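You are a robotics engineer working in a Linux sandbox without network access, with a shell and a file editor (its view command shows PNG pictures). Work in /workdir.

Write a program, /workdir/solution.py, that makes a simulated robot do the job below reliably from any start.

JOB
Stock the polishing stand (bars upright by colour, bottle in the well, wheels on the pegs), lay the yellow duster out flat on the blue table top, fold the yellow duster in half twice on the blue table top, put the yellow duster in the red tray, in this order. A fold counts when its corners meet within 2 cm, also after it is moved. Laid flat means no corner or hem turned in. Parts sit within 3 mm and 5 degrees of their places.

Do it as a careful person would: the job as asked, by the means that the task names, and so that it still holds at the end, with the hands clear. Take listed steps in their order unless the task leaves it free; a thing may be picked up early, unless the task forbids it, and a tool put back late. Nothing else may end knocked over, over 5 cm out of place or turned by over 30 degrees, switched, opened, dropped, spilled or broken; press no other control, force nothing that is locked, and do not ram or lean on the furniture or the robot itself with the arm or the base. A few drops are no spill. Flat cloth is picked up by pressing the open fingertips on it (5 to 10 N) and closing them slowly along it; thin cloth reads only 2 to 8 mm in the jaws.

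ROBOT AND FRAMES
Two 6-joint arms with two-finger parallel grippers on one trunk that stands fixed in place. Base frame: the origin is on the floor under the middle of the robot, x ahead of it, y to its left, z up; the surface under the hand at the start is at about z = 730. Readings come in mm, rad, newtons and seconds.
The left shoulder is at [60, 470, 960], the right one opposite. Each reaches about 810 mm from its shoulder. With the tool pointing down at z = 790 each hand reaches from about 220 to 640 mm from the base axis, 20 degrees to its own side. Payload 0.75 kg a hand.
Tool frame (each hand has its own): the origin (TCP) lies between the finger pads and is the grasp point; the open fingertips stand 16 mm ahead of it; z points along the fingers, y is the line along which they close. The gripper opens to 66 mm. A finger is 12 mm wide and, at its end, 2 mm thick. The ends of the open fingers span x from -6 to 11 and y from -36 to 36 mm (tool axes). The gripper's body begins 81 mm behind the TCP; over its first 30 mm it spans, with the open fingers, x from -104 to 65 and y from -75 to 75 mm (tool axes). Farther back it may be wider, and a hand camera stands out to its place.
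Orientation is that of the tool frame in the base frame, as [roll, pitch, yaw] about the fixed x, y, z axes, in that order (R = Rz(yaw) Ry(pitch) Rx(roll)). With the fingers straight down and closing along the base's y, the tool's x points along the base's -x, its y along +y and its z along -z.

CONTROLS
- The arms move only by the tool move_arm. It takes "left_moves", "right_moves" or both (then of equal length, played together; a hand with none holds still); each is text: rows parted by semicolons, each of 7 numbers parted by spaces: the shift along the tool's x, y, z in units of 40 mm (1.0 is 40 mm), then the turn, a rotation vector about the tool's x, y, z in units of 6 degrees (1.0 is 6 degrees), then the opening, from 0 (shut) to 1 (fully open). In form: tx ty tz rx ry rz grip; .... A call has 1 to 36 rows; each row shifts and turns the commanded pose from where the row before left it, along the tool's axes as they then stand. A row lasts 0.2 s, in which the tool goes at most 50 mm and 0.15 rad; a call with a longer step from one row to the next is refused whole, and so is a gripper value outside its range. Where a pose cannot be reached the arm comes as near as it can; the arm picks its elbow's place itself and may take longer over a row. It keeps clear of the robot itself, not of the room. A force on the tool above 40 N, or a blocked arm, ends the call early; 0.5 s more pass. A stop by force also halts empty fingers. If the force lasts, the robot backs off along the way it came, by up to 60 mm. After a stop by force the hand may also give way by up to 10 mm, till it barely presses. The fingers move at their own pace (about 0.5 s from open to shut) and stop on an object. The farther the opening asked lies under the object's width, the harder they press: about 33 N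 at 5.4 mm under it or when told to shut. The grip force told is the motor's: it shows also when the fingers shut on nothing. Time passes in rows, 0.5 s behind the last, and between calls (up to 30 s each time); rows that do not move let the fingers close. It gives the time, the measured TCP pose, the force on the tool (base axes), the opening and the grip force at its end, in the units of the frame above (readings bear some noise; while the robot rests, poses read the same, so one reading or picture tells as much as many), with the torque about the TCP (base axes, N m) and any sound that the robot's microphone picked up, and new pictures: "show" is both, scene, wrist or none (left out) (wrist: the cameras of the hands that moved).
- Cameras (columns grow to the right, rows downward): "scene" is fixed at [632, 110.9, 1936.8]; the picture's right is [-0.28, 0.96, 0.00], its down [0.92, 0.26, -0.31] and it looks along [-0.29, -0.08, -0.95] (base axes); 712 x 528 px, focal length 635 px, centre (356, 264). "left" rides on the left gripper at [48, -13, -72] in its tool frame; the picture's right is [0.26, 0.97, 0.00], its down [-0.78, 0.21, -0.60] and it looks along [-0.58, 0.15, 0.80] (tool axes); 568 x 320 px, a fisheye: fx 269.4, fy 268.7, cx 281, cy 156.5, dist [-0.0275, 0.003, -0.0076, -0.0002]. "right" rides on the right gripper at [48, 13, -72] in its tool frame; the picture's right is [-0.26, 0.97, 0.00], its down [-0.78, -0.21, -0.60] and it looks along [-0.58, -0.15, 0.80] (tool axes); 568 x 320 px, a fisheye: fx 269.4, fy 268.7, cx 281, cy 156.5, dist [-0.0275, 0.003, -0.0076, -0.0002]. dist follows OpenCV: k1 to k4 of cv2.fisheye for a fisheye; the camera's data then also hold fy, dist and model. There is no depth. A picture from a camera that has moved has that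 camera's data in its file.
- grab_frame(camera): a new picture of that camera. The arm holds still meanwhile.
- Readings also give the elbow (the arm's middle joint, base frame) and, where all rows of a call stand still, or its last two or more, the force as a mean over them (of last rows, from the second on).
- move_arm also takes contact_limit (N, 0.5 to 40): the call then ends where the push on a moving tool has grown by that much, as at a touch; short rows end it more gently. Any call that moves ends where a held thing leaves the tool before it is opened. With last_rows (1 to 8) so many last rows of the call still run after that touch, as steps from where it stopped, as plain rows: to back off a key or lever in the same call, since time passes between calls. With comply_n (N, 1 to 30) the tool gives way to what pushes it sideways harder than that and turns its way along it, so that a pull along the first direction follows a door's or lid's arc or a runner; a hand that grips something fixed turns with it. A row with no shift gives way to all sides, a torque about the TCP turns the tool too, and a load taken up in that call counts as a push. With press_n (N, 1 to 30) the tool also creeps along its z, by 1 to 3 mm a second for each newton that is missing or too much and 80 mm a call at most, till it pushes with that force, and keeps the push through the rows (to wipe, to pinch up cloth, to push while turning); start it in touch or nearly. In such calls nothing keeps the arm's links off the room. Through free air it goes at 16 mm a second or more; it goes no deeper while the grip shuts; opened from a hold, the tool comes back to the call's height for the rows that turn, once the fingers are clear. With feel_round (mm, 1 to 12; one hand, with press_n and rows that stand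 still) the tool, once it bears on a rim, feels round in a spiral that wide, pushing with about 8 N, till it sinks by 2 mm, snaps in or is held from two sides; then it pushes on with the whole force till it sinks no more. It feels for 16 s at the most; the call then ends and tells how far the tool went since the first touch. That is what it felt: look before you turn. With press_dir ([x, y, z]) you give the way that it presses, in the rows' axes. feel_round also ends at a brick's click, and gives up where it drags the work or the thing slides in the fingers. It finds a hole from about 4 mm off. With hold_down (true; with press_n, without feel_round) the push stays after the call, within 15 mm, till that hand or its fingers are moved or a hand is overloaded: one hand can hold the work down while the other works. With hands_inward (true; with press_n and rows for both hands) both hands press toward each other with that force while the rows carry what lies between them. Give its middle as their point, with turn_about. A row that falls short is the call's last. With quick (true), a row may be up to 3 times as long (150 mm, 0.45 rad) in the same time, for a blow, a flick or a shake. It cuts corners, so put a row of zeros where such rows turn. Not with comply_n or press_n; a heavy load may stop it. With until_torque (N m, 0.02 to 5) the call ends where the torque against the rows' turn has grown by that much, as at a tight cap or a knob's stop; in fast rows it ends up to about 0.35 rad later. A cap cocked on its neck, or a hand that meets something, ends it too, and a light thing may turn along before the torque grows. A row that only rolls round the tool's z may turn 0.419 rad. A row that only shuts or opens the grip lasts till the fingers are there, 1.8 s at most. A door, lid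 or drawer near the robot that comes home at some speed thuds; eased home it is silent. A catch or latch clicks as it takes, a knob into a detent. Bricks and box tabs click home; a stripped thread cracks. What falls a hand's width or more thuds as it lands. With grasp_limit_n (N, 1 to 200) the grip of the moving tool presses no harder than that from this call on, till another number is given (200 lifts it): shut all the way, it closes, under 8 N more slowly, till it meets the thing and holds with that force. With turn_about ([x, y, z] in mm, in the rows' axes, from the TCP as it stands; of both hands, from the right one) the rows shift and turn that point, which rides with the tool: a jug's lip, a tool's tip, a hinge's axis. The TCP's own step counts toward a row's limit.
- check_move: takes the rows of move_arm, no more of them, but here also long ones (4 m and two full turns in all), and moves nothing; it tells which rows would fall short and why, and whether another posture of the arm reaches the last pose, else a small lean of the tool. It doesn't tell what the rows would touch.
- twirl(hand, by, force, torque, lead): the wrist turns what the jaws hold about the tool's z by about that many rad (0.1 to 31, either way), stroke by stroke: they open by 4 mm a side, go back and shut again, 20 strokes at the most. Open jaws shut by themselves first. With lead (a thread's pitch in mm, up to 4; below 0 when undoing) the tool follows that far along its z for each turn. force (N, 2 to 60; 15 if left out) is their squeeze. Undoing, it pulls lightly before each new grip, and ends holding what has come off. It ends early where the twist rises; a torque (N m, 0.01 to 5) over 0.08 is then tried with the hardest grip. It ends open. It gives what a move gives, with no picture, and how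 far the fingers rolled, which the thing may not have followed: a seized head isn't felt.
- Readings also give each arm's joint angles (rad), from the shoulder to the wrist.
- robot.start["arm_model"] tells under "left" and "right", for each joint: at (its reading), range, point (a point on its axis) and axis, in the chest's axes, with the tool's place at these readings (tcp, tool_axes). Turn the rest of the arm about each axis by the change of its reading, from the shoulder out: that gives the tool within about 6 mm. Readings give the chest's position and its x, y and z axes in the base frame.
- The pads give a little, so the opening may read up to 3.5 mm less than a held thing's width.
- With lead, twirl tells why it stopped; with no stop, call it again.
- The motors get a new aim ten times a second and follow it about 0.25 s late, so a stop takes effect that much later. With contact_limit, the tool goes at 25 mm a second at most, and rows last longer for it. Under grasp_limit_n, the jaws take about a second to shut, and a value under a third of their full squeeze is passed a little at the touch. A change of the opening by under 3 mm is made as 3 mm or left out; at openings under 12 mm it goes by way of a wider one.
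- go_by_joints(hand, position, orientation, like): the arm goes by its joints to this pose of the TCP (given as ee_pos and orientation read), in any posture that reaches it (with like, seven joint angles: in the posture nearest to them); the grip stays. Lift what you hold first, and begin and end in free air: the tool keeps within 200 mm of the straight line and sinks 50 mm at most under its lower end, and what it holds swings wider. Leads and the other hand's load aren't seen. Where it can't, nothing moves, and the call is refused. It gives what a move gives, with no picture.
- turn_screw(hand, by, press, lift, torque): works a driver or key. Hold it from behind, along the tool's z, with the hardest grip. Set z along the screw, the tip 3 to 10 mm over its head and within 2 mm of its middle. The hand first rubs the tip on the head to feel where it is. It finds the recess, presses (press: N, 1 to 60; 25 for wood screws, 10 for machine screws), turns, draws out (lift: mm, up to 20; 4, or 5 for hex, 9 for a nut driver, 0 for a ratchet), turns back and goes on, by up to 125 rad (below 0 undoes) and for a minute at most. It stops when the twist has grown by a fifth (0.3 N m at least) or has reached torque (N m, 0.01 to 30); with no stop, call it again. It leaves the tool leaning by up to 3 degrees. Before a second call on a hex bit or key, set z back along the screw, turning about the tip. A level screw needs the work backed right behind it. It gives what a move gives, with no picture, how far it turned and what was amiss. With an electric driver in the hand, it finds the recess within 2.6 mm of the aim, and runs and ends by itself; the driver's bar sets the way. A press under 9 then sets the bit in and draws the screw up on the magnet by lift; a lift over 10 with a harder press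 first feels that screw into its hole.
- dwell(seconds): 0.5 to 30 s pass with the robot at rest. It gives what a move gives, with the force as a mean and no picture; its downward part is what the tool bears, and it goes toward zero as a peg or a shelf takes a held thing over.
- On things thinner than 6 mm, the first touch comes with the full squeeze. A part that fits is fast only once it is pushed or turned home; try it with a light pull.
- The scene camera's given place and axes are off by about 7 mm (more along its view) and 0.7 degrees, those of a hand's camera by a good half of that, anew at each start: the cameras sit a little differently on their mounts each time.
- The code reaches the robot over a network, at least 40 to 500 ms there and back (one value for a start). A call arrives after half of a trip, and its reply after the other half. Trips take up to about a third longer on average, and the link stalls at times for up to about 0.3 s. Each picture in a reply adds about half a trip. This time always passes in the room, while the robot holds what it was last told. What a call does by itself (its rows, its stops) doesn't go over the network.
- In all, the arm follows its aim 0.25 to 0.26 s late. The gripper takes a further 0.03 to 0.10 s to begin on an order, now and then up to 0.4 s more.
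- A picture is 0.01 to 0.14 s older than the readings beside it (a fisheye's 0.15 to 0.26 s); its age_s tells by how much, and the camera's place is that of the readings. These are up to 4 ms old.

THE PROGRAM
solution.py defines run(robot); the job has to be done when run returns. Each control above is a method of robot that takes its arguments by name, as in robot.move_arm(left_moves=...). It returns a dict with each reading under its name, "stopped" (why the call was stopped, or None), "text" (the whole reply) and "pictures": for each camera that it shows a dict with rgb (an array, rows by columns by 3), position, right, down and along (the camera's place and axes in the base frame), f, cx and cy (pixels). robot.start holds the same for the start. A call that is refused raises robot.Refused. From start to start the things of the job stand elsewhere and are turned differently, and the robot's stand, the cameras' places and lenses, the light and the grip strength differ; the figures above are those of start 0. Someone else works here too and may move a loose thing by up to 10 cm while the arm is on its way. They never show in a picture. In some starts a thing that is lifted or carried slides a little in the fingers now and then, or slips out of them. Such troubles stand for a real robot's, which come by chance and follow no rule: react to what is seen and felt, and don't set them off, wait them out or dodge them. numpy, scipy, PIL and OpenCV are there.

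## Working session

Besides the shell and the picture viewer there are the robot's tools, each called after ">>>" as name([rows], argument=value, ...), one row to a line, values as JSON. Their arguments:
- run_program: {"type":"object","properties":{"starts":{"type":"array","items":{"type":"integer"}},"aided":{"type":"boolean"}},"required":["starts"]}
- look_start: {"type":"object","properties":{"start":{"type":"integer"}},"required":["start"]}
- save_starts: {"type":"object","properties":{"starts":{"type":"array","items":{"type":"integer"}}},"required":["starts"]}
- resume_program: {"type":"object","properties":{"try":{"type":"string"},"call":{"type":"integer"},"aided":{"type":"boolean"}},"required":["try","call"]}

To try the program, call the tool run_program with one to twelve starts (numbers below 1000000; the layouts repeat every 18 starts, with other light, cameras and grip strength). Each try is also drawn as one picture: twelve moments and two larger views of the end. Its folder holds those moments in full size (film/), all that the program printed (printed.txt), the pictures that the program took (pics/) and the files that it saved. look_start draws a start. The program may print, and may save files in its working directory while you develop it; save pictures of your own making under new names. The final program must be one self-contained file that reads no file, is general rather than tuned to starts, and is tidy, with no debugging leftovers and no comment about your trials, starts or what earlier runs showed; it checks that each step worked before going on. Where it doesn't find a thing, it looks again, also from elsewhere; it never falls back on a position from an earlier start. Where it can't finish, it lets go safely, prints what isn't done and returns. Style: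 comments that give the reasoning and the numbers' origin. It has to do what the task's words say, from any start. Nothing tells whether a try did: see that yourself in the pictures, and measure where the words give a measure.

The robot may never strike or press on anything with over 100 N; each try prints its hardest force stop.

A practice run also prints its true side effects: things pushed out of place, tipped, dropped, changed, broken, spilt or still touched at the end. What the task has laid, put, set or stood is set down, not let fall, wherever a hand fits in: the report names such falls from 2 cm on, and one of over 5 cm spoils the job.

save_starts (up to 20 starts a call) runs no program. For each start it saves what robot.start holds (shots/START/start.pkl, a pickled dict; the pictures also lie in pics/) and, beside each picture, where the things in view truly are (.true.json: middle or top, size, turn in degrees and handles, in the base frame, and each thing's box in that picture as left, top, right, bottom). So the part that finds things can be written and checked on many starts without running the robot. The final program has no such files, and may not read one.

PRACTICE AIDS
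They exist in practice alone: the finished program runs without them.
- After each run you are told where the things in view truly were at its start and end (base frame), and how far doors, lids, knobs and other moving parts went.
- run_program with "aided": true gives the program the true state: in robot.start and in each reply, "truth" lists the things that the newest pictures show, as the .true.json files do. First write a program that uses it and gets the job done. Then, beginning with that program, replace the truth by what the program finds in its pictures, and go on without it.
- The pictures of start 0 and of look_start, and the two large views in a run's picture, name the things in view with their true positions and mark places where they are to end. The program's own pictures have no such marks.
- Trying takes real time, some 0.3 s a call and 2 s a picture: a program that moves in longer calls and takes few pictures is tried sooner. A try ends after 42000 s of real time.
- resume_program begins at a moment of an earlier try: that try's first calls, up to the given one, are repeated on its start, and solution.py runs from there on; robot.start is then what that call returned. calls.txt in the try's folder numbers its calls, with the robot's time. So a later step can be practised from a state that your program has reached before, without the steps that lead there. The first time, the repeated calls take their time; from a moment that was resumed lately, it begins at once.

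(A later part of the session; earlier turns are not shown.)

```bash
cd /workdir; cat src/70_duster.py src/80_fold.py
```

```text
# ---------------------------------------------------------------- spreading the duster
#
# The duster keeps a crease wherever it is bent back sharply. So a corner that may be turned in is never
# pinched, and the piece in the jaws, which can't turn over, always goes in front when the duster is laid.

X, Y = np.eye(2)
# A hem is pinched with one finger on the bare table, so that no strip is left over that could turn under.
HEM_DEPTH, HEM_END = SPAN / 2 - 3.5, 15.0
HANG = SIDE - 14                        # of the duster below two such pinches
TIP_DEPTH, TIP_SPAN = 70.0, 50.0        # a tip that may be anything is pinched this far in
TRAIL = SIDE * 2 ** 0.5 - TIP_DEPTH     # what hangs below such a pinch
ANY_TURN = range(-90, 90, 18)
LONG_GRIP = 185.0
TOE = 15 * DEG                          # bows the hanging duster so that its lower corners point away from the robot


class Spreader(Pincher):
    true_hem = X                        # the direction from the hem that the last lay left free, into the duster

    @property
    def lane(self):
        """From where to where along y the table is free between stand and tray."""
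        return self.stand(box_points(*STAND_BOX))[:, 1].max(), self.tray(TRAY)[:, 1].min()

    @property
    def bed(self):
        """The middle of the duster's place: in that lane, as near as platform and table allow."""
        near = max(PLATFORM_X + 84, self.table.p[0] - TABLE_HALF[0] + 20)
        # The right arm runs out of reach when the table stands far to the left, so keep to the stand's side.
        return np.array([near + SIDE / 2, min(self.lane[0] + SIDE / 2 + 34, np.mean(self.lane))])

    @property
    def farthest(self):
        """How far ahead the fingertips may go, for the rails on the wall."""
        return self.table.p[0] + TABLE_HALF[0] - 46

    def duster(self, height=2.0):
        """The duster's outline in a new picture from above."""
        for _ in range(3):
            view = self.look()
            cloth = cloth_in(view, height)
            if cloth:
                self.find_tray(view)
                return cloth
        raise Lost

    def within_reach(self, middle, apart, toe=0.0):
        """Whether both hands, side by side, can hold the duster so far apart about this point."""
        columns, body = self.obstacles(), hand_points(8)
        return all(any(arm.room(pose) > 0.08 and columns.clearance(pose(body)) > 10 and pose(HAND_BODY)[:, 2].min() > TABLE_Z + 15
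                       for pose in reaching(arm, middle + side * apart / 2 * np.r_[Y, 0], -side * np.pi / 2,
                                            least_lean(apart), self.rolls[arm.name] - side * toe))
                   for arm, side in zip(self.arms, (1, -1)))

    def hem_grip(self, cloth, hem, exact, deeper=0.0, away=False):
        """Both hands' poses as far apart on a hem as they can get, or None. With the hands side by side the
        hem faces the robot, or else `away` from it. An `exact` grip has both corners with the ridges along the hem."""
        stations = [HEM_END, hem.length - HEM_END]
        if not exact:
            stations += [station for trim in (20, 45, 70) for station in (HEM_END + trim, hem.length - HEM_END - trim)
                         if hem.length - trim > LONG_GRIP + 2 * HEM_END]
        options, grips = {}, []
        for arm, station in itertools.product(self.arms, stations):
            at_corner = station < 30 or hem.whole and station > hem.length - 30
            spot = cloth.nearest(hem.start + station * hem.way) + (HEM_DEPTH + deeper) * hem.inward
            turns = (-10, 0, 10) if exact else (-10, 0, 10, 80, 90, 100) if at_corner else (-20, -10, 0, 10, 20, 70, 90, 110)
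            options[arm, station] = self.pinch_options(arm, spot, hem.way, turns, SPAN)
        for left, right in itertools.permutations(stations, 2):
            if (abs(left - right) > min(LONG_GRIP, hem.length - 2 * HEM_END - 1)
                    and (cross(hem.inward, hem.way) * (left - right) < 0) == away):
                pair = self.best_pair(options[self.left, left], options[self.right, right])
                if pair:
                    grips.append((pair[0] - abs(left - right) / 20, *pair[1:]))
        return min(grips, key=lambda grip: grip[0])[1:] if grips else None

    def take_hem(self, hem, grip):
        """Pinch a hem. Returns how far apart to hold the hands, the y for their middle that keeps the duster
        in its lane, and how long it hangs."""
        note("HEM", hem.start, hem.end, hem.chance, hem.doubt)
        apart = self.pinch_both(*grip) - 5
        spare = max(0.0, SIDE - 2 * HEM_END - apart)        # of the held hem, beyond the second hand
        corner_right = norm(tips(self.right)[:2] - hem.start) < hem.length / 2
        self.true_hem = X if spare > 0.8 * SIDE or hem.whole else Y if corner_right else -Y
        return apart, self.bed[1] - spare * (0.45 if corner_right else 0.0), np.hypot(HANG, 0.7 * spare)

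    def fling(self, points, apart, toe=0.0):
        """Lift what both hands hold to the first of the points, take it through the others and let go."""
        here, start = (tips(self.left) + tips(self.right))[:2] / 2, points[0]
        via = at((2 * here + start[:2]) / 3, 0.5 * (start[2] - TABLE_Z))
        self.carry_both([via, start - 45 * UP, start], apart, toe=toe, fling=points[1:])
        cloth_truth(self, "laid")
        self.let_go(*self.arms)

    def lay_back(self, hem, grip):
        """Take the duster by a hem that faces the robot, and lay it on its place from the far edge to the near one."""
        apart, y, length = self.take_hem(hem, grip)
        end, toe = np.array([self.bed[0] - SIDE / 2 + 18, y]), TOE * (apart > LONG_GRIP)
        run = min(265.0, self.farthest - 70 - end[0])
        while run > 200 and not self.within_reach(at(end + run * X, length + 40), apart, toe):
            run -= 5
        note("run", run, apart)
        self.fling(flinging(end, X, run - 230, run, length), apart, toe)

    def lay_forward(self, hem, grip, away):
        """Take the duster by a hem and lay it so that the opposite hem lies before the robot.

        If the held hem faces the robot, this turns the duster over, and that hem is laid back on top of it.
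        """
        apart, y, length = self.take_hem(hem, grip)
        end = np.array([self.bed[0] + SIDE / 2, y])
        start = max(0.0, end[0] - self.farthest + 30)
        while start < 80 and not self.within_reach(at(end - start * X, length + 40), apart):
            start += 5
        points = flinging(end, -X, start, 205, length)
        limit = end[0] - (0 if away else 95)
        while len(points) > 5 and not (points[-1][0] <= limit and self.within_reach(points[-1], apart)
                                       and self.within_reach(at(points[-1], 14), apart) | (not away)):
            points.pop()
        x, height = points[-1][0], points[-1][2] - TABLE_Z
        rest = [(x, 14)] if away else [(x, 0.7 * height), (x - 20, 0.4 * height), (x - 55, 26), (x - 80, 13)]
        note("run", start, apart, x, height)
        if height > 14:
            points += list(paced([points[-1], *(at((x, y), height) for x, height in rest)], 24))[1:]
        self.true_hem = X
        self.fling(points, apart)

    def facing(self, cloth, hem):
        """The turn, and the place for the duster's middle, that bring a hem before both hands; or None."""
        angle = -angle_of(hem.inward)
        outline, ends = ((points - cloth.middle) @ rot_z(angle)[:2, :2].T for points in (cloth.outline, np.array([hem.start, hem.end])))
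        near = self.bed[0] - SIDE / 2 + 8 if hem.length > LONG_GRIP else PLATFORM_X + 135     # close hands lean apart
        goal = np.array([min(near - ends[0, 0], self.farthest + 10 - outline[:, 0].max()), self.lane[0] + 28 - outline[:, 1].min()])
        reach = norm(goal + ends - self.right.shoulder[:2]).min()
        fits = goal[1] + outline[:, 1].max() < self.lane[1] + 10 and reach < 665 and abs(angle) < 75 * DEG    # more crumples it
        return (angle, goal) if fits and (abs(angle) > 10 * DEG or norm(goal - cloth.middle) > 12) else None

    def slide(self, cloth, angle, goal):
        """Press both open fingertips on the duster's middle, and turn and shift it on the table."""
        arm, parts = self.left, eased(max(abs(angle) / 0.1, norm(goal - cloth.middle) / 8))
        heading = bearing(arm, (goal + cloth.middle) / 2) - angle / 2
        for lean in np.arange(0, 37, 9) * DEG:
            path = [tips_at(at(cloth.middle + part * (goal - cloth.middle), 0), heading + part * angle, lean) for part in [0, *parts]]
            if min(arm.room(pose) for pose in [hovering(path[0], 75), *path]) > 0.02:
                break
        note("SLIDE", angle / DEG, cloth.middle, goal)
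        self.touch(arm, path[0], FULL_OPEN, 4)
        self.stroke(arm, [pose.raised(tips(arm)[2] - TABLE_Z) for pose in path[1:]], FULL_OPEN, 4)
        self.go(arm, hovering(arm.pose, FLIGHT), speed=15)
        self.true_hem = X

    def trail(self, cloth, variant):
        """Hang the duster from a point near one of its tips, which untangles it, and lay it out from there."""
        corners = sorted(cloth.corners(), key=lambda corner: -norm(corner.point - cloth.middle) - 60 * corner.chance)
        # It folds most easily along its threads, and those run with the hems.
        spots = [(corner.inside(TIP_DEPTH), -corner.inward, corner.legs if corner.clean else [corner.inward, left_of(corner.inward)])
                 for corner in corners[:3]] + [(cloth.middle, X, [X, Y])]
        spots = spots[variant % len(spots):] + spots
        for arm, (spot, out, ways) in itertools.product(self.arms, spots):
            options = [option for way in ways for option in self.pinch_options(arm, spot, way, (-10, 0, 10), TIP_SPAN)]
            if options:
                break
        # The tip is to go in front, and the wrist has to be able to turn it there.
        turn = self.trail_course() - angle_of(out)
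        pose = min(options, key=lambda option: option[0] + abs(wrap(heading_of(option[1]) + turn + 45 * DEG)), default=(0, None))[1]
        self.pinch(arm, pose, TIP_SPAN)
        if arm is self.left:
            self.lay_trail(-45 * DEG + np.clip(wrap(heading_of(pose) + turn + 45 * DEG), -0.8, 0.8))
        else:                           # only fetch it
            self.carry(arm, [tips(arm) + 380 * UP, at(self.bed - (60, 60), 380)])

    def trail_course(self):
        return max(42 * DEG, np.arccos(min(1.0, (self.farthest - 75 - PLATFORM_X - 130) / TRAIL)))

    def lay_trail(self, heading):
        """Lay what the left hand holds from the near right to the far left. What hangs lowest is always one of
        the duster's own corners, and that comes to lie before both hands."""
        arm, way = self.left, rot_z(self.trail_course())[:2, 0]
        end = np.array([PLATFORM_X + 130, self.bed[1] - 145]) + TRAIL * way
        start, *points = flinging(end, -way, TRAIL - 240, TRAIL - 10, TRAIL + 15)
        self.carry(arm, [at(tips(arm), max(200, tips(arm)[2] - TABLE_Z)), start - 40 * UP, start], heading, fling=points)
        self.let_go(arm)
        self.true_hem = X

    def iron(self, cloth, corners):
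        """Open corners that are turned onto the duster: one fingertip pins it, the other strokes outward."""
        middle = cloth.quad().mean(0)
        for corner in corners:
            out, short = unit(corner - middle), norm(cloth.nearest(corner) - corner)
            pin = corner - (2 * short + 17) * out           # the corner's tip lies twice as far in as its fold
            options = [(*option, arm) for arm in self.arms
                       for option in self.pinch_options(arm, pin + 25 * out, left_of(out), (-30, -15, 0, 15, 30), 64)]
            note("IRON", corner, short, len(options))
            if options:
                _, pose, arm = min(options, key=lambda option: option[0])
                way = pose.R[:, 1] * np.sign(pose.R[:2, 1] @ out)
                R = rot(2.5 * DEG * np.cross(way, UP)) @ pose.R      # so that the pinning finger bears the load
                self.touch(arm, Pose(at(pin + 10 * out, 0) - 10 * way - R @ PINCH, R), 14, 5)
                widths = np.arange(19, 65, 5.0)
                self.stroke(arm, [arm.pose.moved(way * (width - 14) / 2) for width in widths], widths, 5)
                self.go(arm, hovering(arm.pose, FLIGHT), speed=15)
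                self.park(arm)

    def put_down(self, arm):
        """Lay what one hand holds on the duster's place, clear of stand and tray, and let go."""
        end = self.bed - (SIDE / 2 - 30, 95)
        try:
            if holding(arm) and tips(arm)[2] > TABLE_Z + 60:
                if arm is self.left:
                    return self.lay_trail(None)
                self.carry(arm, [at(end + step * X, height) for step, height in ((190, 300), (120, 220), (20, 60), (0, 12))],
                           heading_of(arm.pose))
        except Lost:
            pass
        self.let_go(arm)

    def release(self):
        """Put down whatever the hands hold, and take them out of the picture. The left has more reach and goes last."""
        if holding(self.left) and self.right.width < 16:
            self.let_go(self.right)
            self.park(self.right)
        for arm in sorted(self.arms, key=holding):
            if arm.width < 16:
                self.put_down(arm)
            self.park(arm)

    def next_move(self, cloth, done):
        """A letter for the move that the duster needs next, and that move. `done` has the letters so far:
        Trail, Walk along a part of a hem, Lay by a whole hem, Forward, Over, Iron, Rotate, and ! where one failed."""
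        failures = done[-6:].count("!")
        lays = "".join(letter for letter in done.split("T")[-1] if letter in "WLFO!")
        share, deeper = cloth.area / SIDE ** 2, 3.0 * (failures % 3)
        # A duster that lies double passes for a smaller one, and a lay by its corners only clamps the layers.
        if not done or done.endswith("L") and share < 0.74 or len(lays) >= (4 if share < 0.6 else 12):
            return "T", lambda: self.trail(cloth, failures)
        stubborn = lays.endswith("LL") and share > 0.8
        if (share > 0.85 or lays.endswith(("O", "F"))) and not done.endswith("II"):
            # Corners that were held end on top. Those that trailed end below, where ironing only sets the crease.
            corners = [corner for corner, short in zip(cloth.quad(), cloth.shortfalls()) if BLUNT <= short < 45
                       and (corner[0] < cloth.middle[0] or stubborn and "O" in lays)]
            if corners and not done.endswith("I") or corners and lays.endswith("O"):
                return "I", lambda: self.iron(cloth, corners)
        hems = [hem for hem in cloth.hems() if hem.chance > 0.2 and (lays or not hem.whole or hem.doubt < 3)]
        if lays and share < (0.93 if lays.endswith("W") else 0.8):
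            hems = [hem for hem in hems if hem.inward @ self.true_hem > 0.5] or hems
        for whole in (True, False):
            chosen = sorted((hem for hem in hems if hem.whole == whole), key=lambda hem: max(hem.doubt, 2.5)
                            - min(hem.length, SIDE - 10) / 12 - hem.inward @ self.true_hem - hem.chance)
            for hem in chosen:
                for away, exact in itertools.product((False, True), (True, False) if whole else (False,)):
                    grip = self.hem_grip(cloth, hem, exact, deeper, away) if whole or not away else None
                    if grip and (away or whole and stubborn):
                        return "F" if away else "O", lambda: self.lay_forward(hem, grip, away)
                    if grip:
                        return "L" if whole else "W", lambda: self.lay_back(hem, grip)
                    move = self.facing(cloth, hem) if whole and not exact and hem.inward[0] > 0.8 and not done.endswith("R") else None
                    if move:
                        return "R", lambda: self.slide(cloth, *move)
        for hem in chosen if not done.endswith("RR") else ():
            move = self.facing(cloth, hem)
            if move:
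                return "R", lambda: self.slide(cloth, *move)
        return "T", lambda: self.trail(cloth, failures)

    def spread(self, rounds=40):
        """Lay the duster out flat. Returns its outline.

        Trailed, it shows a corner with a stretch of its hems. Held there and at a point of one hem, it hangs
        with that corner's other hem free, and so that shows whole when it is laid. By that it is laid out.
        """
        done = ""
        for _ in range(rounds):
            try:
                cloth = self.duster()
                cloth_truth(self, "SPREAD?")
                note("RECT", cloth.frame()[2], cloth.shortfalls(), cloth.area ** .5, [(round(float(k.doubt), 1), round(float(k.chance), 1)) for k in cloth.corners() if k.doubt < 4.5],
                     [(round(h.length), h.whole) for h in cloth.hems()])
                self.done = done
                checkpoint(self)
                if cloth.flat():
                    return cloth
                letter, move = self.next_move(cloth, done)
                done += letter
                note("DOING", done)
                move()
            except Lost:
                done += "!"
                note("LOST", done, [l.split(", in ")[1] for l in traceback.format_exc().split("\n") if ", in " in l][1:])
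            self.release()
        raise Failed("the duster is not laid out flat")
# ---------------------------------------------------------------- folding, and the tray

INSET = 24.0                            # the first fold's line is pinched this far in from the side hems
HALF_HANG = SIDE / 2 - 11               # of the halves below the pinch


class Folder(Spreader):
    """Folds by pinching the fold's own line: lifted there, the halves hang side by side and are laid down as one."""

    def fold_across(self, cloth):
        """The first fold: both hands take the middles of the side hems, and the far half ends on top."""
        middle, ahead, _ = cloth.frame()
        across = left_of(ahead)
        middle, width = cloth.chord(middle, across)
        spots = {arm: cloth.chord(middle + side * (width / 2 - INSET) * across, ahead)[0] for arm, side in zip(self.arms, (1, -1))}
        note("spots", *spots.values())
        pair = self.best_pair(*(self.pinch_options(arm, spot, across, (0,), SPAN) for arm, spot in spots.items()))
        if not pair:
            raise Lost
        apart = self.pinch_both(*pair[1:])
        cloth_truth(self, "pinched!")
        end, run = self.bed - (SIDE / 2 - 45) * X, HALF_HANG + 70
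        self.carry_both([at(middle, 150), at(end + (run - 10) * X, 160), at(end + run * X, HALF_HANG + 8)], apart, 15)
        cloth_truth(self, "hung!")
        self.carry_both([at(end + (run - step) * X, height) for step, height in laying(run, HALF_HANG)], apart, 17)
        cloth_truth(self, "laid")
        self.let_go(*self.arms)

    def fold_along(self, cloth):
        """The second fold: the left hand takes the strip's middle, and its right half ends on top."""
        arm = self.left
        middle, ahead, _ = cloth.frame()
        across = left_of(ahead)
        spot = cloth.chord(middle + 20 * ahead, across, 35)[0] - 20 * ahead - 3 * across
        note("spot", spot)
        self.pinch(arm, self.pinch_pose(arm, spot, ahead))
        cloth_truth(self, "pinched!")
        end, run = np.array([spot[0] + 10, self.bed[1] + 110]), HALF_HANG + 70
        self.carry(arm, [at(spot, 150), at(end - (run - 10) * Y, 160), at(end - run * Y, HALF_HANG + 8)], 0.0, 15)
        cloth_truth(self, "hung!")
        self.carry(arm, [at(end - (run - step) * Y, height + 2) for step, height in laying(run, HALF_HANG)], 0.0, 17)
        cloth_truth(self, "laid")
        self.let_go(arm)

    def into_tray(self, cloth):
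        """Take the packet by its folded edge and lay it in the tray.

        A pinch from above would get the top layer only. So one finger pins all the layers and stays,
        while the other comes from the bare table and turns the edge up against it.
        """
        arm, span, inset = self.left, 60.0, 32.0
        middle, ahead, _ = cloth.frame()
        across = left_of(ahead)
        middle, length = cloth.chord(middle, across, 30)
        pose = self.pinch_pose(arm, middle + (length / 2 - inset + span / 2) * across, ahead, span=span)
        self.pinch(arm, pose, span, -0.45 * span * across)
        cloth_truth(self, "pinched!")
        way = self.tray.R[:2, 1]
        end = self.tray.p[:2] + 50 * way
        self.carry(arm, [at(tips(arm)[:2] - 20 * across, 100), at(tips(arm)[:2] - 40 * across, 180),
                         at(end - 150 * way, 180)], self.tray.yaw, 15)
        cloth_truth(self, "hung!")
        self.carry(arm, [at(end - step * way, height) for step, height in ((130, 157), (97, 107), (37, 67), (18, 30), (0, 14))],
                   self.tray.yaw, 15)
        self.let_go(arm)
```

```bash
cd /workdir; cat dev/main_k1.py dev/exp.py dev/debug.py dev/main_f1.py b.sh; cat dev/resume.txt; cat dev/fl.sh; cat src/45_room.py
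```

```text
def fold2(w, cloth, span=56, inset=None, bias=0., force=6., dx=0., L=HALF_HANG, step=6., again=0):
    arm = w.left; middle, ahead, size = cloth.frame(); across = left_of(ahead)
    spot = cloth.chord(middle + 20 * ahead, across, 35)[0] - 20 * ahead + bias * across + dx * ahead
    if inset is not None: spot = spot - (size[0] / 2 - inset) * ahead
    note('spot', spot)
    for k in range(again + 1):
        w.touch(arm, w.pinch_pose(arm, spot, ahead, span=span), span, force); widths = np.r_[np.linspace(span, 13, int(span / step) - 1)[1:], 0, 0]
        w.stroke(arm, [arm.pose] * len(widths), widths, force); note('pinched', arm.name, tips(arm), arm.force, arm.width); cloth_truth(w, 'pinched!')
        if k < again: w.hold_still({arm: span}, 3); w.go(arm, hovering(arm.pose, 60), speed=15); cloth_truth(w, 'freed!')
    end, run = np.array([spot[0] + 10, w.bed[1] + 110]), L + 70
    w.carry(arm, [at(spot, L + 15), at(end - (run - 10) * Y, L + 25), at(end - run * Y, L + 8)], 0.0, 15); cloth_truth(w, 'hung!')
    w.carry(arm, [at(end - (run - step) * Y, height + 2) for step, height in laying(run, L)], 0.0, 17); cloth_truth(w, 'laid')
    w.let_go(arm); w.release()
    cloth, c = report(w, 'fold2'); note('GAPS', gaps(c), cloth.frame()); return cloth
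def fold2e(w, cloth, span=44, out=6., still=0.45, dx=0., top=105., stop=12., side=1, low=16., look=True):
    arm = w.left; middle, ahead, size = cloth.frame(); across = side * left_of(ahead)
    middle, length = cloth.chord(middle + dx * ahead, across, 25)
    end, goal = middle + length / 2 * across, middle - (length / 2 - stop) * across
    note('ends', end, goal)
    w.pinch(arm, w.pinch_pose(arm, end + (out - span / 2) * across, ahead, span=span), span, -still * span * across); cloth_truth(w, 'pinched!')
    start = tips(arm)[:2]; hd = angle_of(ahead)
    arc = lambda parts: [at(start + p * (goal - start), h) for p, h in parts]
    w.carry(arm, arc([(0.06, 0.3 * top), (0.25, 0.8 * top), (0.5, top)]), hd, 15); cloth_truth(w, 'hung!')
    w.carry(arm, arc([(0.75, 0.8 * top), (0.94, 0.4 * top), (1, low)]), hd, 15); cloth_truth(w, 'laid'); note('tips', tips(arm))
    w.let_go(arm); w.release()
    cloth, c = report(w, 'fold2'); note('GAPS', gaps(c), cloth.frame()); return cloth
def scoop(w, arm, edge, inward, span, out, tilts, still=0.9, force=PRESS, widths=None):
    inw = np.r_[inward, 0]; tilts = np.atleast_1d(tilts)
    def pose(level, inner, width, t):
        R = rot(t * DEG * np.cross(-UP, inw)) @ level.R; y = R[:, 1] * np.sign(R[:, 1] @ inw); return Pose(inner - width / 2 * y - R @ PINCH, R)
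    pin = at(edge + (span - out) * inward, 3)
    options = sorted(w.pinch_options(arm, edge + (span / 2 - out) * inward, left_of(inward), (0,), span), key=lambda o: o[0])
    level = next(p for _, p in options if min(arm.room(hovering(pose(p, pin, span, t), h)) for t in tilts for h in (0, 75)) > 0.02)
    first = pose(level, pin, span, tilts[0])
    w.touch(arm, first, span, force); off = arm.pose.p - first.p
    if widths is None: widths = np.r_[np.linspace(span, 13, int(span / 6) - 1)[1:], 0, 0]
    ts = np.interp(np.arange(1, len(widths) + 1), np.linspace(0, len(widths), len(tilts)), tilts)
    path = [pose(level, pin - (1 - still) / 2 * (span - k) * inw, k, t).moved(off) for k, t in zip(widths, ts)]
    w.stroke(arm, path, widths, force); note('pinched', arm.name, arm.pose.p - first.p, arm.force, arm.width); w.check_hold(arm)
def fold2s(w, cloth, span=64, out=6., tilts=3., t=50., still=0.9, dx=0., top=90., side=-1, low=16., x=0., widths=None, free=(24, 0, 0)):
    arm = w.left; middle, ahead, size = cloth.frame(); across = side * left_of(ahead)
    middle, length = cloth.chord(middle + dx * ahead, across, 25)
    end, goal = middle + length / 2 * across, middle - (length / 2 - t) * across + x * ahead
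    note('ends', end, goal)
    scoop(w, arm, end, -across, span, out, tilts, still, widths=widths); cloth_truth(w, 'pinched!')
    start = tips(arm)[:2]; hd = angle_of(ahead)
    arc = lambda parts: [at(start + p * (goal - start), h) for p, h in parts]
    w.carry(arm, arc([(0.06, 0.3 * top), (0.25, 0.8 * top), (0.5, top), (0.75, 0.8 * top), (0.94, 0.4 * top), (1, low)]), hd, 15); cloth_truth(w, 'laid'); note('tips', tips(arm))
    width, forward, rise = free; here = arm.pose; parts = np.linspace(0, 1, 5)[1:]
    w.play({arm: [here.moved(np.r_[-across * forward * p, rise * p]) for p in parts]}, {arm: np.maximum(13, width * parts)})
    w.go(arm, hovering(arm.pose, FLIGHT), speed=15); w.release()
    cloth, c = report(w, 'fold2'); note('GAPS', gaps(c), cloth.frame()); return cloth
def fold2z(w, cloth, span=64, out=6., tilts=3., t=33., dx=0., side=-1, low=14., L=265., s0=20., iron=False):
    arm = w.left; middle, ahead, size = cloth.frame(); across = side * left_of(ahead)
    middle, length = cloth.chord(middle + dx * ahead, across, 25)
    end = middle + length / 2 * across; hd = angle_of(ahead); way = -across
    scoop(w, arm, end, way, span, out, tilts); cloth_truth(w, 'pinched!')
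    p = lambda s, h: at(end + s * way, h)
    w.carry(arm, [p(75, 70), p(110, 170), p(90, L + 35), p(s0, L + 45)], hd, 15); cloth_truth(w, 'hung!')
    w.carry(arm, [p(s0 + 10, L + 15), p(s0 + 50, L - 12), p(s0 + 110, L - 45), p(s0 + 170, L - 95), p(s0 + 215, 120)], hd, 17); c = cloth_truth(w, 'half!')
    k = np.argsort(c[:, 2])[:2]; hem = (c[k, :2].mean(0) - end) @ way; note('hem', hem, tips(arm))
    w.carry(arm, [p(hem + 135, 105), p(hem + 85, 80), p(hem + t + 14, 42), p(hem + t, low)], hd, 12); cloth_truth(w, 'laid'); note('tips', tips(arm))
    here = arm.pose; parts = np.linspace(0, 1, 5)[1:]
    w.play({arm: [here.moved(np.r_[across * 20 * p, 0]) for p in parts]}, {arm: np.maximum(13, 50 * parts)})
    w.go(arm, hovering(arm.pose, FLIGHT), speed=15); w.release()
    cloth, c = report(w, 'fold2'); note('GAPS', gaps(c), cloth.frame()); return cloth
def run(robot):
    w = restore(Folder, robot, resumed(robot))
    try:
        job = queued(); cloth = w.duster(); cloth_truth(w, 'start')
        exec(job, globals(), dict(w=w, cloth=cloth))
    except Exception:
        note(traceback.format_exc())
def lay(w, arms, y, apart, x0, x1, L, headings=None, speed=18, z1=8):
    """hands hang at x0, sweep, end at x1"""
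    d = np.sign(x1 - x0); run = abs(x1 - x0); sweep = run - L + 25
    st = [(8, L + 12), (sweep, L - 35), (sweep + 0.62 * (run - sweep), 0.5 * L), (run - 18, 25), (run, z1)]
    w.carry({arm: [at((x0 + d * s, y + side * apart / 2), h) for s, h in st] for arm, side in arms}, speed=speed, headings=headings)
def iron(w, outs, span=36):
    for arm, out in outs.items():
        w.press(arm, 3, tips(arm)[2] - TABLE_Z - 3)
        here = arm.pose; widths = np.array([13., 20, 27, 34, 40])
        w.play({arm: [here.moved(np.r_[out * k / 2, 0]) for k in widths]}, {arm: widths}, pressing=True, press_n=3, press_dir=list(arm.aim_R.T @ -UP))
        w.go(arm, hovering(arm.pose, FLIGHT), speed=15)
def report(w, tag):
    cloth = w.duster(); c = cloth_truth(w, tag); r = cloth.rectangle()
    note('RECT', np.round(r).tolist(), sides_of(r), cloth.shortfalls(), cloth.area ** .5); checkpoint(w)
    return cloth, c
def near_pair(c):
    k = min(range(4), key=lambda k: c[k, 0] + c[k - 1, 0]); a, b = c[k, :2], c[k - 1, :2]
    a, b = (a, b) if a[1] > b[1] else (b, a); u = unit(a - b); n = np.array([u[1], -u[0]])
    return (a, unit(n - u)), (b, unit(n + u))
def gaps(c):
    return {(i, j): round(norm((c[i] - c[j])[:2])) for i in range(4) for j in range(i) if norm(c[i] - c[j]) < 90}
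def quad(cloth):
    """near-right, near-left, far-left, far-right"""
    r = cloth.rectangle(); pts = [k.point for k in cloth.corners()]
    out = []
    for p in r:
        q = min(pts, key=lambda q: norm(q - p)) if pts else p
        out.append(q if norm(q - p) < 15 else p)
    m = r.mean(0)
    return np.array(sorted(out, key=lambda p: np.arctan2(*(p - m)[::-1]) % (2 * np.pi)))[[2, 1, 0, 3]]
def peek(w, arm, spot, yaw, lean=0., lowest=90):
    pose = w.viewpoint(arm, at(spot, 0), yaw * DEG, lean * DEG, lowest)
    if pose: w.fly(arm, pose, opening=66); return w.look(arm)
def scan(w, arm, a, b, count, yaw=0., lean=-20., height=150.):
    views = []
    for k, p in enumerate(np.linspace(a, b, count)):
        pose = Pose(at(p, height), hand_turn(yaw * DEG, lean * DEG))
        if arm.room(pose) < 0.02: note('no room', p); continue
        w.fly(arm, pose, opening=66) if not views else w.go(arm, pose)
        views.append(w.look(arm))
    w.park(arm); return views
def queued():
    lines = open('/workdir/dev/queue.txt').read().strip().split('\n')
    open('/workdir/dev/queue.txt', 'w').write('\n'.join(lines[1:]) + '\n'); note('JOB', lines[0]); return lines[0]
import pickle, time, traceback
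np.set_printoptions(suppress=True, precision=1, linewidth=220)
_OUT = open('out.txt', 'w')
_STATE = {'n': 0, 't': 0, 'log': [], 'w0': time.time()}
def note(*words):
    print('[%d %.0fs %.0fw]' % (_STATE['n'], _STATE['t'], time.time() - _STATE['w0']), *[('%.2f' % w if isinstance(w, float) else w) for w in words], file=_OUT, flush=True)
class Spy:
    def __init__(s, robot): s.r = robot; s.start = robot.start; s.Refused = robot.Refused; s.truth = robot.start.get('truth')
    def __getattr__(s, name):
        def call(**k):
            r = getattr(s.r, name)(**k); _STATE['n'] += 1; _STATE['t'] = r.get('time', _STATE['t'])
            if r.get('truth'): s.truth = r['truth']
            s.last = r
            if r.get('stopped'): note('STOP', r['stopped'][:70])
            ex = [l for l in r['text'].split('\n') if not l.startswith(('time', 'left_', 'right_', 'chest', 'left joints', 'right joints', 'taken', 'stopped', 'stops so far'))]
            if ex: note('TEXT', ' / '.join(ex)[:200])
            return r
        return call
_look = World.look
def _spy_look(self, arm=None):
    v = _look(self, arm)
    d = dict(rgb=v.rgb.astype(np.uint8), lens=v.lens.__dict__, p=v.pose.p, R=v.pose.R, clear=np.packbits(v.clear), ref=v.reference, name=arm.name if arm else 'scene',
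             truth=getattr(self.robot, 'truth', None), hands={a.name: (a.pose.p, a.pose.R, a.width) for a in self.arms}, given={k: self.given[k] + self.errors[k] for k in ('stand', 'table') if k in self.given})
    pickle.dump(d, open('v%03d.pkl' % _STATE['n'], 'wb'))
    v.number = _STATE['n']
    return v
World.look = _spy_look
def save_world(w, f='world.pkl'):
    pickle.dump(dict(errors=w.errors, given={k: (v.p, v.R) if isinstance(v, Pose) else v for k, v in w.given.items()}, refs=w.references), open(f, 'wb'))
class _P(pickle.Pickler):
    def persistent_id(s, o):
        if isinstance(o, Pose): return ('Pose', o.p, o.R)
        if isinstance(o, Part): return ('Part', o.colour, o.pose.p, o.pose.R)
        if isinstance(o, Arm): return ('Arm', o.name)
        if isinstance(o, (View, Matches, Spy)): return ('none',)
        return None
def checkpoint(w, tag=''):
    note('CHECKPOINT', tag)
    d = {k: v for k, v in w.__dict__.items() if k not in ('robot', 'sightings', 'left', 'right', 'arms')}
    _P(open('ck%03d.pkl' % _STATE['n'], 'wb')).dump(dict(w=d, arms={a.name: a.__dict__ for a in w.arms}, n=_STATE['n'], truth=w.robot.truth))
def restore(cls, robot, path):
    w = cls.__new__(cls); w.robot = Spy(robot); w.left = Arm.__new__(Arm); w.right = Arm.__new__(Arm); w.arms = (w.left, w.right); w.sightings = []
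    class U(pickle.Unpickler):
        def persistent_load(s, i): return Pose(i[1], i[2]) if i[0] == 'Pose' else getattr(w, i[1]) if i[0] == 'Arm' else Part(i[1], Pose(i[2], i[3])) if i[0] == 'Part' else None
    d = U(open(path, 'rb')).load(); w.__dict__.update(d['w'])
    for k, v in d['arms'].items(): getattr(w, k).__dict__.update(v)
    _STATE['n'] = d['n']
    if not w.robot.truth: w.robot.truth = d['truth']
    return w
def resumed(robot):
    """The checkpoint, of those named in dev/resume.txt, that fits the state in which this run begins."""
    if robot.start['time'] < 0.5: return None
    class U(pickle.Unpickler):
        def persistent_load(s, i): return i
    def miss(path):
        d = U(open(path, 'rb')).load()
        return sum(norm(d['arms'][n]['read_pose'][1] - robot.start[n + '_ee_pos']) for n in ('left', 'right'))
    paths = ['/workdir/runs/' + l.strip() for l in open('/workdir/dev/resume.txt') if l.strip()]
    best = min(paths, key=miss); note('resumed', best, miss(best))
    return best
def true(w, name): return [t for t in (w.robot.truth or []) if t['name'] == name]
def cloth_truth(w, tag=''):
    if tag in ('tent', 'sheet', 'laid') or tag.endswith('!'): w.look()
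    t = true(w, 'yellow duster')
    if not t: note(tag, 'no cloth truth'); return None
    c = np.array(t[0]['own_corners']); c[:, 2] -= 730
    note(tag, 'CLOTH', c.astype(int).tolist(), 'sides', np.round(norm(c - np.roll(c, -1, 0))).astype(int).tolist(), 'top', t[0]['top_z'] - 730, 'open', t[0].get('lies_open'))
    return c
def run(robot):
    path = resumed(robot)
    w = restore(Folder, robot, path) if path else Folder(Spy(robot))
    try:
        if not path:
            w.calibrate(); w.stock(); note('STOCKED'); checkpoint(w)
        note('bed', w.bed)
        cloth = w.spread(13); note('FLAT')
        for step in (w.fold_across, w.fold_along, w.into_tray):
            step(cloth); w.release()
            cloth, c = report(w, step.__name__); note('GAPS', gaps(c), cloth.frame())
            if step != w.into_tray:
                m, ahead, size = cloth.frame()
                for sy in (1, -1): peek(w, w.left, m + size[0] / 2 * ahead + sy * size[1] / 2 * left_of(ahead), -30, 0)
                w.park()
    except Exception:
        note(traceback.format_exc())
#!/bin/sh
cat dev/exp.py dev/$1.py > /tmp/main.py && python3 build.py /tmp/main.py
013_start0/ck199.pkl
013_start1/ck179.pkl
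013_start3/ck207.pkl
013_start7/ck196.pkl
016_start0/ck229.pkl
019_start4/ck218.pkl
020_start4/ck240.pkl
021_start4/ck274.pkl
021_start4/ck260.pkl
030_start0/ck269.pkl
039_start16/ck318.pkl
039_start16/ck276.pkl
039_start4/ck320.pkl
045_start0/ck280.pkl
#!/bin/sh
for r in "$@"; do for d in /workdir/runs/$r*; do echo == ${d##*/}; awk '/FLAT|JOB/{f=1} f' $d/out.txt | grep -v "CHECKPOINT\|RECT\|File\|\^\|~\|pressed\|spot" | sed -E 's/^\[([0-9]+) [^]]*\]/\1/; s/ +/ /g; s/, /,/g; s/CLOTH //; s/sides \[[^]]*\]//; s/\(array.*//; s/pinched (left|right) \[[^]]*\] \[[^]]*\]/\1 w/' | cut -c1-130; done; done
# ---------------------------------------------------------------- keeping the hand clear

TIP_X = 3.4                             # the middle of the fingertips along the tool's x
FLIGHT = 105.0                          # over the table; the tallest thing, the bottle in its well, is 86


def spaced(*ranges):
    return np.array(list(itertools.product(*(np.linspace(a, b, int((b - a) / 14) + 2) if b > a else [a]
                                             for a, b in ranges))))


# The gripper's body as described, and a box round the camera.
HAND_BODY = np.vstack([spaced((-104, 65), (-75, 75), (-81, -81)), spaced((30, 72), (-34, 34), (-61, -61)),
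                       spaced((72, 72), (-34, 34), (-110, -75)), spaced((65, 65), (-75, 75), (-125, -95)),
                       spaced((-104, -104), (-40, 40), (-125, -95)), spaced((45, 45), (-40, 40), (-200, -140))])


def hand_points(width):
    """Points on the hand in the tool frame. The fingers widen and thicken from their tips on."""
    fingers = [(x, side * (width / 2 + out), TIP - up) for up in range(0, 76, 6) for side in (-1, 1)
               for x in (-1.4 - 0.19 * up, 8.2 + 0.15 * up) for out in (0.0, 2 + 0.6 * up)]
    return np.vstack([fingers, HAND_BODY])


class Columns:
    """Obstacles as upright columns: (pose, half sizes, rounding, top over the table) each."""

    def __init__(self, columns):
        self.middles = np.array([pose.p[:2] for pose, *_ in columns])
        self.turns = np.exp(-1j * np.array([pose.yaw for pose, *_ in columns]))
        self.halves, self.radii, self.tops = (np.array([column[k] for column in columns], float) for k in (1, 2, 3))

    def clearance(self, points):
        local = ((points[:, None, :2] - self.middles) @ (1, 1j)) * self.turns
        dx, dy = np.abs(local.real) - self.halves[:, 0], np.abs(local.imag) - self.halves[:, 1]
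        aside = np.hypot(dx.clip(0), dy.clip(0)) + np.maximum(dx, dy).clip(None, 0) - self.radii
        over = points[:, 2:] - TABLE_Z - self.tops
        return (np.hypot(aside.clip(0), over.clip(0)) + np.maximum(aside, over).clip(None, 0)).min()


class Pilot(Finder):
    """Moves the hands between the things."""

    def obstacles(self, but=None):
        stand = self.stand
        columns = [(on_table(PLATFORM_X - 500, 0), (500, 590), 0, PLATFORM_Z - TABLE_Z),
                   (self.table * Pose((TABLE_HALF[0] + 470, 0, 0)), (500, 2000), 0, 2000),    # the wall's rails
                   (stand * Pose((np.mean(RACK[:2]), np.mean(RACK[2:]), 0)),
                    (np.ptp(RACK[:2]) / 2, np.ptp(RACK[2:]) / 2), 0, RACK_TOP),
                   (stand * Pose((*WELL, 0)), (0, 0), WELL_RADIUS, RACK_TOP)]
        columns += [(stand * Pose((*peg, 0)), (0, 0), 5, PEG_TOP) for peg in PEGS]
        columns += [(self.tray * Pose(R=rot_z(k * np.pi / 2)) * Pose((TRAY_HALF - 3, 0, 0)), (3, TRAY_HALF), 0, TRAY_RIM)
                    for k in range(4)]
        for part in self.loose + self.seated:
            if part is but:
                continue
            top = part.points[:, 2].max() - TABLE_Z
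            if part.upright and part.kind != "bar":
                columns.append((part.pose, (0, 0), SHAPES[part.kind][:, 0].max(), top))
            else:
                (x, y), size, angle = cv2.minAreaRect(part.points[:, :2].astype(np.float32))
                columns.append((on_table(x, y, angle * DEG), np.divide(size, 2), 0, top))
        return Columns(columns)

    def fly(self, arm, goal, load=np.zeros((0, 3)), opening=None, but=None):
        """Swing to a goal, by the lowest arc that keeps the hand and its load (tool frame) clear."""
        columns, here = self.obstacles(but), arm.pose
        points = np.vstack([hand_points(max(arm.width, opening or 0)), load])
        enough = min(15.0, columns.clearance(here(points)) - 3, columns.clearance(goal(points)) - 3)
        ways = []
        for height in (0, FLIGHT + 10, FLIGHT + 50, FLIGHT + 100):
            a, b = (pose.raised(max(0.0, TABLE_Z + height - pose(points)[:, 2].min())) for pose in (here, goal))
            path = (line(here, a) if a.p[2] > here.p[2] else []) + arm.swing(b, a)
            path += line(b, goal) if b.p[2] > goal.p[2] else []
            ways.append((min(columns.clearance(pose(points)) for pose in path), path))
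            if ways[-1][0] > enough:
                break
        return self.play({arm: max(ways, key=lambda way: way[0])[1]}, None if opening is None else {arm: opening})
```

```bash
cd /workdir; dev/fl.sh 046 047 048 049 053 054 062 | cut -c1-150; cat dev/sv.py; cat dev/raw.py; python3 - <<'E'
import pickle,glob
f=sorted(glob.glob('runs/062*/v*.pkl'))[-1]; d=pickle.load(open(f,'rb')); print([t for t in d['truth'] if 'duster' in t['name']])
E
```

```text
== 046_start0
280 JOB scan(w,w.left,(400,-80),(400,240),8,0,-15,150); fold2(w,cloth,56); scan(w,w.left,(400,20),(400,240),6,0,-15,150)
281 start [[435,-57,6],[446,-50,10],[431,243,6],[438,231,1]]  top 27.00 open 0.51
281 no room [400. -80.]
281 no room [400. -34.3]
281 no room [400. 11.4]
297 left w 3.50
298 pinched! [[438,-41,6],[450,-24,6],[436,222,5],[442,212,1]]  top 42.00 open 0.44
300 hung! [[445,-26,2],[446,-56,28],[453,-15,14],[446,-16,2]]  top 156.00 open 0.09
302 laid [[442,61,7],[455,78,10],[466,88,1],[445,67,1]]  top 44.00 open 0.24
306 fold2 [[442,61,7],[455,78,10],[466,88,1],[445,67,1]]  top 31.00 open 0.27
306 GAPS {(1,0): 21,(2,0): 36,(2,1): 15,(3,0): 7,(3,1): 15,(3,2): 30} 
306 no room [400. 20.]
== 047_start0
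280 JOB fold2(w,cloth,66)
281 start [[435,-57,6],[446,-50,10],[431,243,6],[438,231,1]]  top 27.00 open 0.51
286 left w 8.60
287 pinched! [[440,-53,6],[449,-35,8],[436,210,5],[442,201,1]]  top 29.00 open 0.42
289 hung! [[419,21,1],[430,-36,9],[445,-2,25],[438,1,14]]  top 158.00 open 0.09
291 laid [[429,50,2],[448,75,8],[465,105,1],[442,84,1]]  top 42.00 open 0.25
295 fold2 [[429,50,2],[448,75,8],[465,105,1],[442,84,1]]  top 37.00 open 0.28
295 GAPS {(1,0): 31,(2,0): 66,(2,1): 34,(3,0): 36,(3,1): 11,(3,2): 31} 
== 048_start0
280 JOB fold2(w,cloth,46)
281 start [[435,-57,6],[446,-50,10],[431,243,6],[438,231,1]]  top 27.00 open 0.51
286 left w 2.20
287 pinched! [[436,-61,6],[447,-41,7],[435,222,5],[441,212,1]]  top 28.00 open 0.45
289 hung! [[386,-61,6],[445,-22,2],[453,32,19],[344,131,1]]  top 150.00 open 0.22
291 laid [[354,-38,6],[471,73,4],[464,76,1],[334,151,1]]  top 33.00 open 0.34
295 fold2 [[354,-39,6],[472,72,4],[464,76,1],[334,150,1]]  top 32.00 open 0.35
295 GAPS {(2,1): 9} 
== 049_start0
280 JOB fold2(w,cloth,56,18,L=175)
281 start [[435,-57,6],[446,-50,10],[431,243,6],[438,231,1]]  top 27.00 open 0.51
286 left w 6.10
287 pinched! [[384,-61,6],[399,-57,9],[409,227,5],[418,218,1]]  top 29.00 open 0.44
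289 hung! [[380,-91,12],[404,-83,32],[375,-61,19],[372,-60,8]]  top 195.00 open 0.13
291 laid [[363,27,6],[389,45,4],[361,52,1],[353,61,1]]  top 41.00 open 0.21
295 fold2 [[363,26,6],[391,43,4],[361,51,1],[353,61,1]]  top 35.00 open 0.22
295 GAPS {(1,0): 33,(2,0): 25,(2,1): 31,(3,0): 36,(3,1): 42,(3,2): 13} 
== 053_start0
280 JOB fold2e(w,cloth,40,5,0.45,side=-1)
281 start [[435,-57,6],[446,-50,10],[431,243,6],[438,231,1]]  top 27.00 open 0.51
281 ends [373.1 -58.7] [369.1 226.8]
286 left w 3.50
287 pinched! [[402,-62,23],[426,-58,36],[435,226,5],[440,219,1]]  top 36.00 open 0.46
289 hung! [[392,73,94],[419,65,105],[435,227,5],[440,219,1]]  top 127.00 open 0.28
291 laid [[390,200,28],[419,197,41],[435,229,5],[440,221,1]]  top 56.00 open 0.22
291 tips [368.3 227.9 749.4]
295 fold2 [[419,269,9],[438,269,5],[435,228,1],[440,221,1]]  top 41.00 open 0.28
295 GAPS {(1,0): 19,(2,0): 44,(2,1): 41,(3,0): 52,(3,1): 48,(3,2): 9} 
== 054_start0
280 JOB fold2g(w,cloth)
281 start [[435,-57,6],[446,-50,10],[431,243,6],[438,231,1]]  top 27.00 open 0.51
281 middle [371.9 91.4] 148.68
281 room 0.19
286 right w 2.90
286 room 0.39
291 left w 2.70
292 pinched! [[425,-56,6],[442,-40,7],[432,236,4],[435,233,1]]  top 29.00 open 0.44
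292 gap -51.72 69.72 69.30
294 hung! [[339,-41,1],[416,-107,18],[375,22,9],[352,19,1]]  top 159.00 open 0.20
294 gap -61.05 68.37 67.66
296 laid [[340,-21,1],[443,58,4],[406,130,2],[359,84,1]]  top 38.00 open 0.29
301 fold2 [[345,-24,1],[444,58,4],[404,129,3],[357,82,1]]  top 42.00 open 0.31
301 GAPS {(2,1): 81,(3,2): 66} 
== 062_start0
280 JOB fold2s(w,cloth,46,6,(4,4,-15,-30,-25,-10,0),t=38,still=1,top=100,widths=[40,37,34,31,28,25,22,19,16,13,0,0],free=(50,25,10
281 start [[435,-57,6],[446,-50,10],[431,243,6],[438,231,1]]  top 27.00 open 0.51
281 ends [373.1 -58.7] [369.4 200.8]
286 left w 3.00
287 pinched! [[424,-62,17],[433,-60,25],[432,223,5],[438,214,1]]  top 29.00 open 0.46
289 laid [[403,189,42],[418,197,35],[433,224,4],[438,215,1]]  top 42.00 open 0.24
289 tips [365.1 207.3 741.3]
293 fold2 [[413,232,11],[437,223,3],[433,223,3],[438,214,1]]  top 27.00 open 0.26
293 GAPS {(1,0): 26,(2,0): 22,(2,1): 4,(3,0): 31,(3,1): 9,(3,2): 10} 
"""python3 dev/sv.py cols res run:num,num|all|tag=a,b ... : top-view crops (scene), true corners marked; tags come from out.txt"""
import sys,re,os; sys.path.insert(0,'/workdir/dev')
from off import *
def topview(v,res=1.2,h=2,marks=True):
    tx,ty=v.d['given']['table'][:2]
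    xs=np.arange(190,620,res); ys=np.arange(ty-210,ty+250,res)+float(os.environ.get("DY",0))
    P=np.stack([*np.meshgrid(xs,ys,indexing='ij'),np.full((len(xs),len(ys)),730.+h)],-1)
    px=v.project(P).astype(np.float32)
    im=cv2.remap(v.rgb.astype(np.uint8),px[...,0],px[...,1],cv2.INTER_CUBIC)
    if marks:
        for t in v.truth or []:
            if t['name']=='yellow duster':
                for k,c in enumerate(t['own_corners']):
                    q=v.lift(v.project(np.array(c)),h); u=(int((q[1]-ys[0])/res),int((q[0]-xs[0])/res))
                    cv2.circle(im,u,2,(255,0,255),-1); cv2.putText(im,'%d:%d'%(k,c[2]-730),(u[0]+4,u[1]-3),0,.35,(255,0,255),1)
    return im
if __name__=='__main__':
    ims=[];labels=[]
    for a in sys.argv[3:]:
        run,nums=a.split(':')
        for d in sorted(glob.glob('/workdir/runs/%s'%run) or glob.glob('/workdir/runs/%s*'%run)):
            if nums.startswith('tag='):
                ns=[int(l[1:].split()[0]) for l in open(d+'/out.txt') if re.search(r'\] (%s)\S* CLOTH'%nums[4:].replace(',','|'),l)]
                have=[int(f[-7:-4]) for f in glob.glob(d+'/v*.pkl')]
                fs=[d+'/v%03d.pkl'%max(h for h in have if h<=n) for n in ns]
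            else: fs=sorted(glob.glob(d+'/v*.pkl')) if nums=='all' else [d+'/v%03d.pkl'%int(n) for n in nums.split(',')]
            for f in fs:
                v=load(f); labels.append(d.split('start')[-1]+' '+f[-7:-4]); res=float(sys.argv[2])
                ims.append(topview(v,res) if v.name=='scene' else cv2.resize(img(v),None,fx=460/res/568,fy=460/res/568,interpolation=cv2.INTER_AREA))
    show(ims,int(sys.argv[1]),1,labels)
"""python3 dev/raw.py cols scale run:nums : raw pictures (scene cropped round the cloth)"""
import sys; sys.path.insert(0,'/workdir/dev')
from off import *
ims=[];labels=[]
for a in sys.argv[3:]:
    run,nums=a.split(':'); d=glob.glob('/workdir/runs/%s*'%run)[0]
    fs=sorted(glob.glob(d+'/v*.pkl')) if nums=='all' else [d+'/v%03d.pkl'%int(n) for n in nums.split(',')]
    for f in fs:
        v=load(f); labels.append(run+' '+f[-7:-4]); im=img(v)
        for t in v.truth or []:
            if t['name']=='yellow duster':
                for k,c in enumerate(t['own_corners']):
                    u=v.project(np.array(c)); dots(im,u,r=2); cv2.putText(im,str(k),(int(u[0])+4,int(u[1])-3),0,.4,(255,0,255),1)
        if v.name=='scene':
            tx,ty=v.d['given']['table'][:2]; u=v.project(np.array([380,ty,800.])).astype(int)
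            x0=int(np.clip(u[0]-190,0,712-380)); y0=int(np.clip(u[1]-107,0,528-214)); im=cv2.resize(im[y0:y0+214,x0:x0+380],(568,320),interpolation=cv2.INTER_CUBIC)
        ims.append(im)
show(ims,int(sys.argv[1]),float(sys.argv[2]),labels)
[{'name': 'yellow duster', 'centre': [368.0, 155.0, 737.0], 'corners': [[297.0, 229.0, 740.0], [299.0, 85.0, 738.0], [448.0, 92.0, 736.0], [437.0, 223.0, 733.0]], 'top_z': 757.0, 'own_corners': [[413.0, 232.0, 741.0], [437.0, 223.0, 733.0], [433.0, 223.0, 733.0], [438.0, 214.0, 731.0]], 'lies_open': 0.26}]
```

```bash
cd /workdir; ls runs/062*/ runs/053*/ | tr '\n' ' '; python3 dev/sv.py 4 1.1 062:281,287,289,293 053:287,289,291,295
```

```text
runs/053_start0/: calls.txt ck295.pkl film film.png out.txt pics printed.txt solution.py v281.pkl v287.pkl v289.pkl v291.pkl v295.pkl  runs/062_start0/: calls.txt ck293.pkl film film.png out.txt pics printed.txt solution.py v281.pkl v287.pkl v289.pkl v293.pkl 
```

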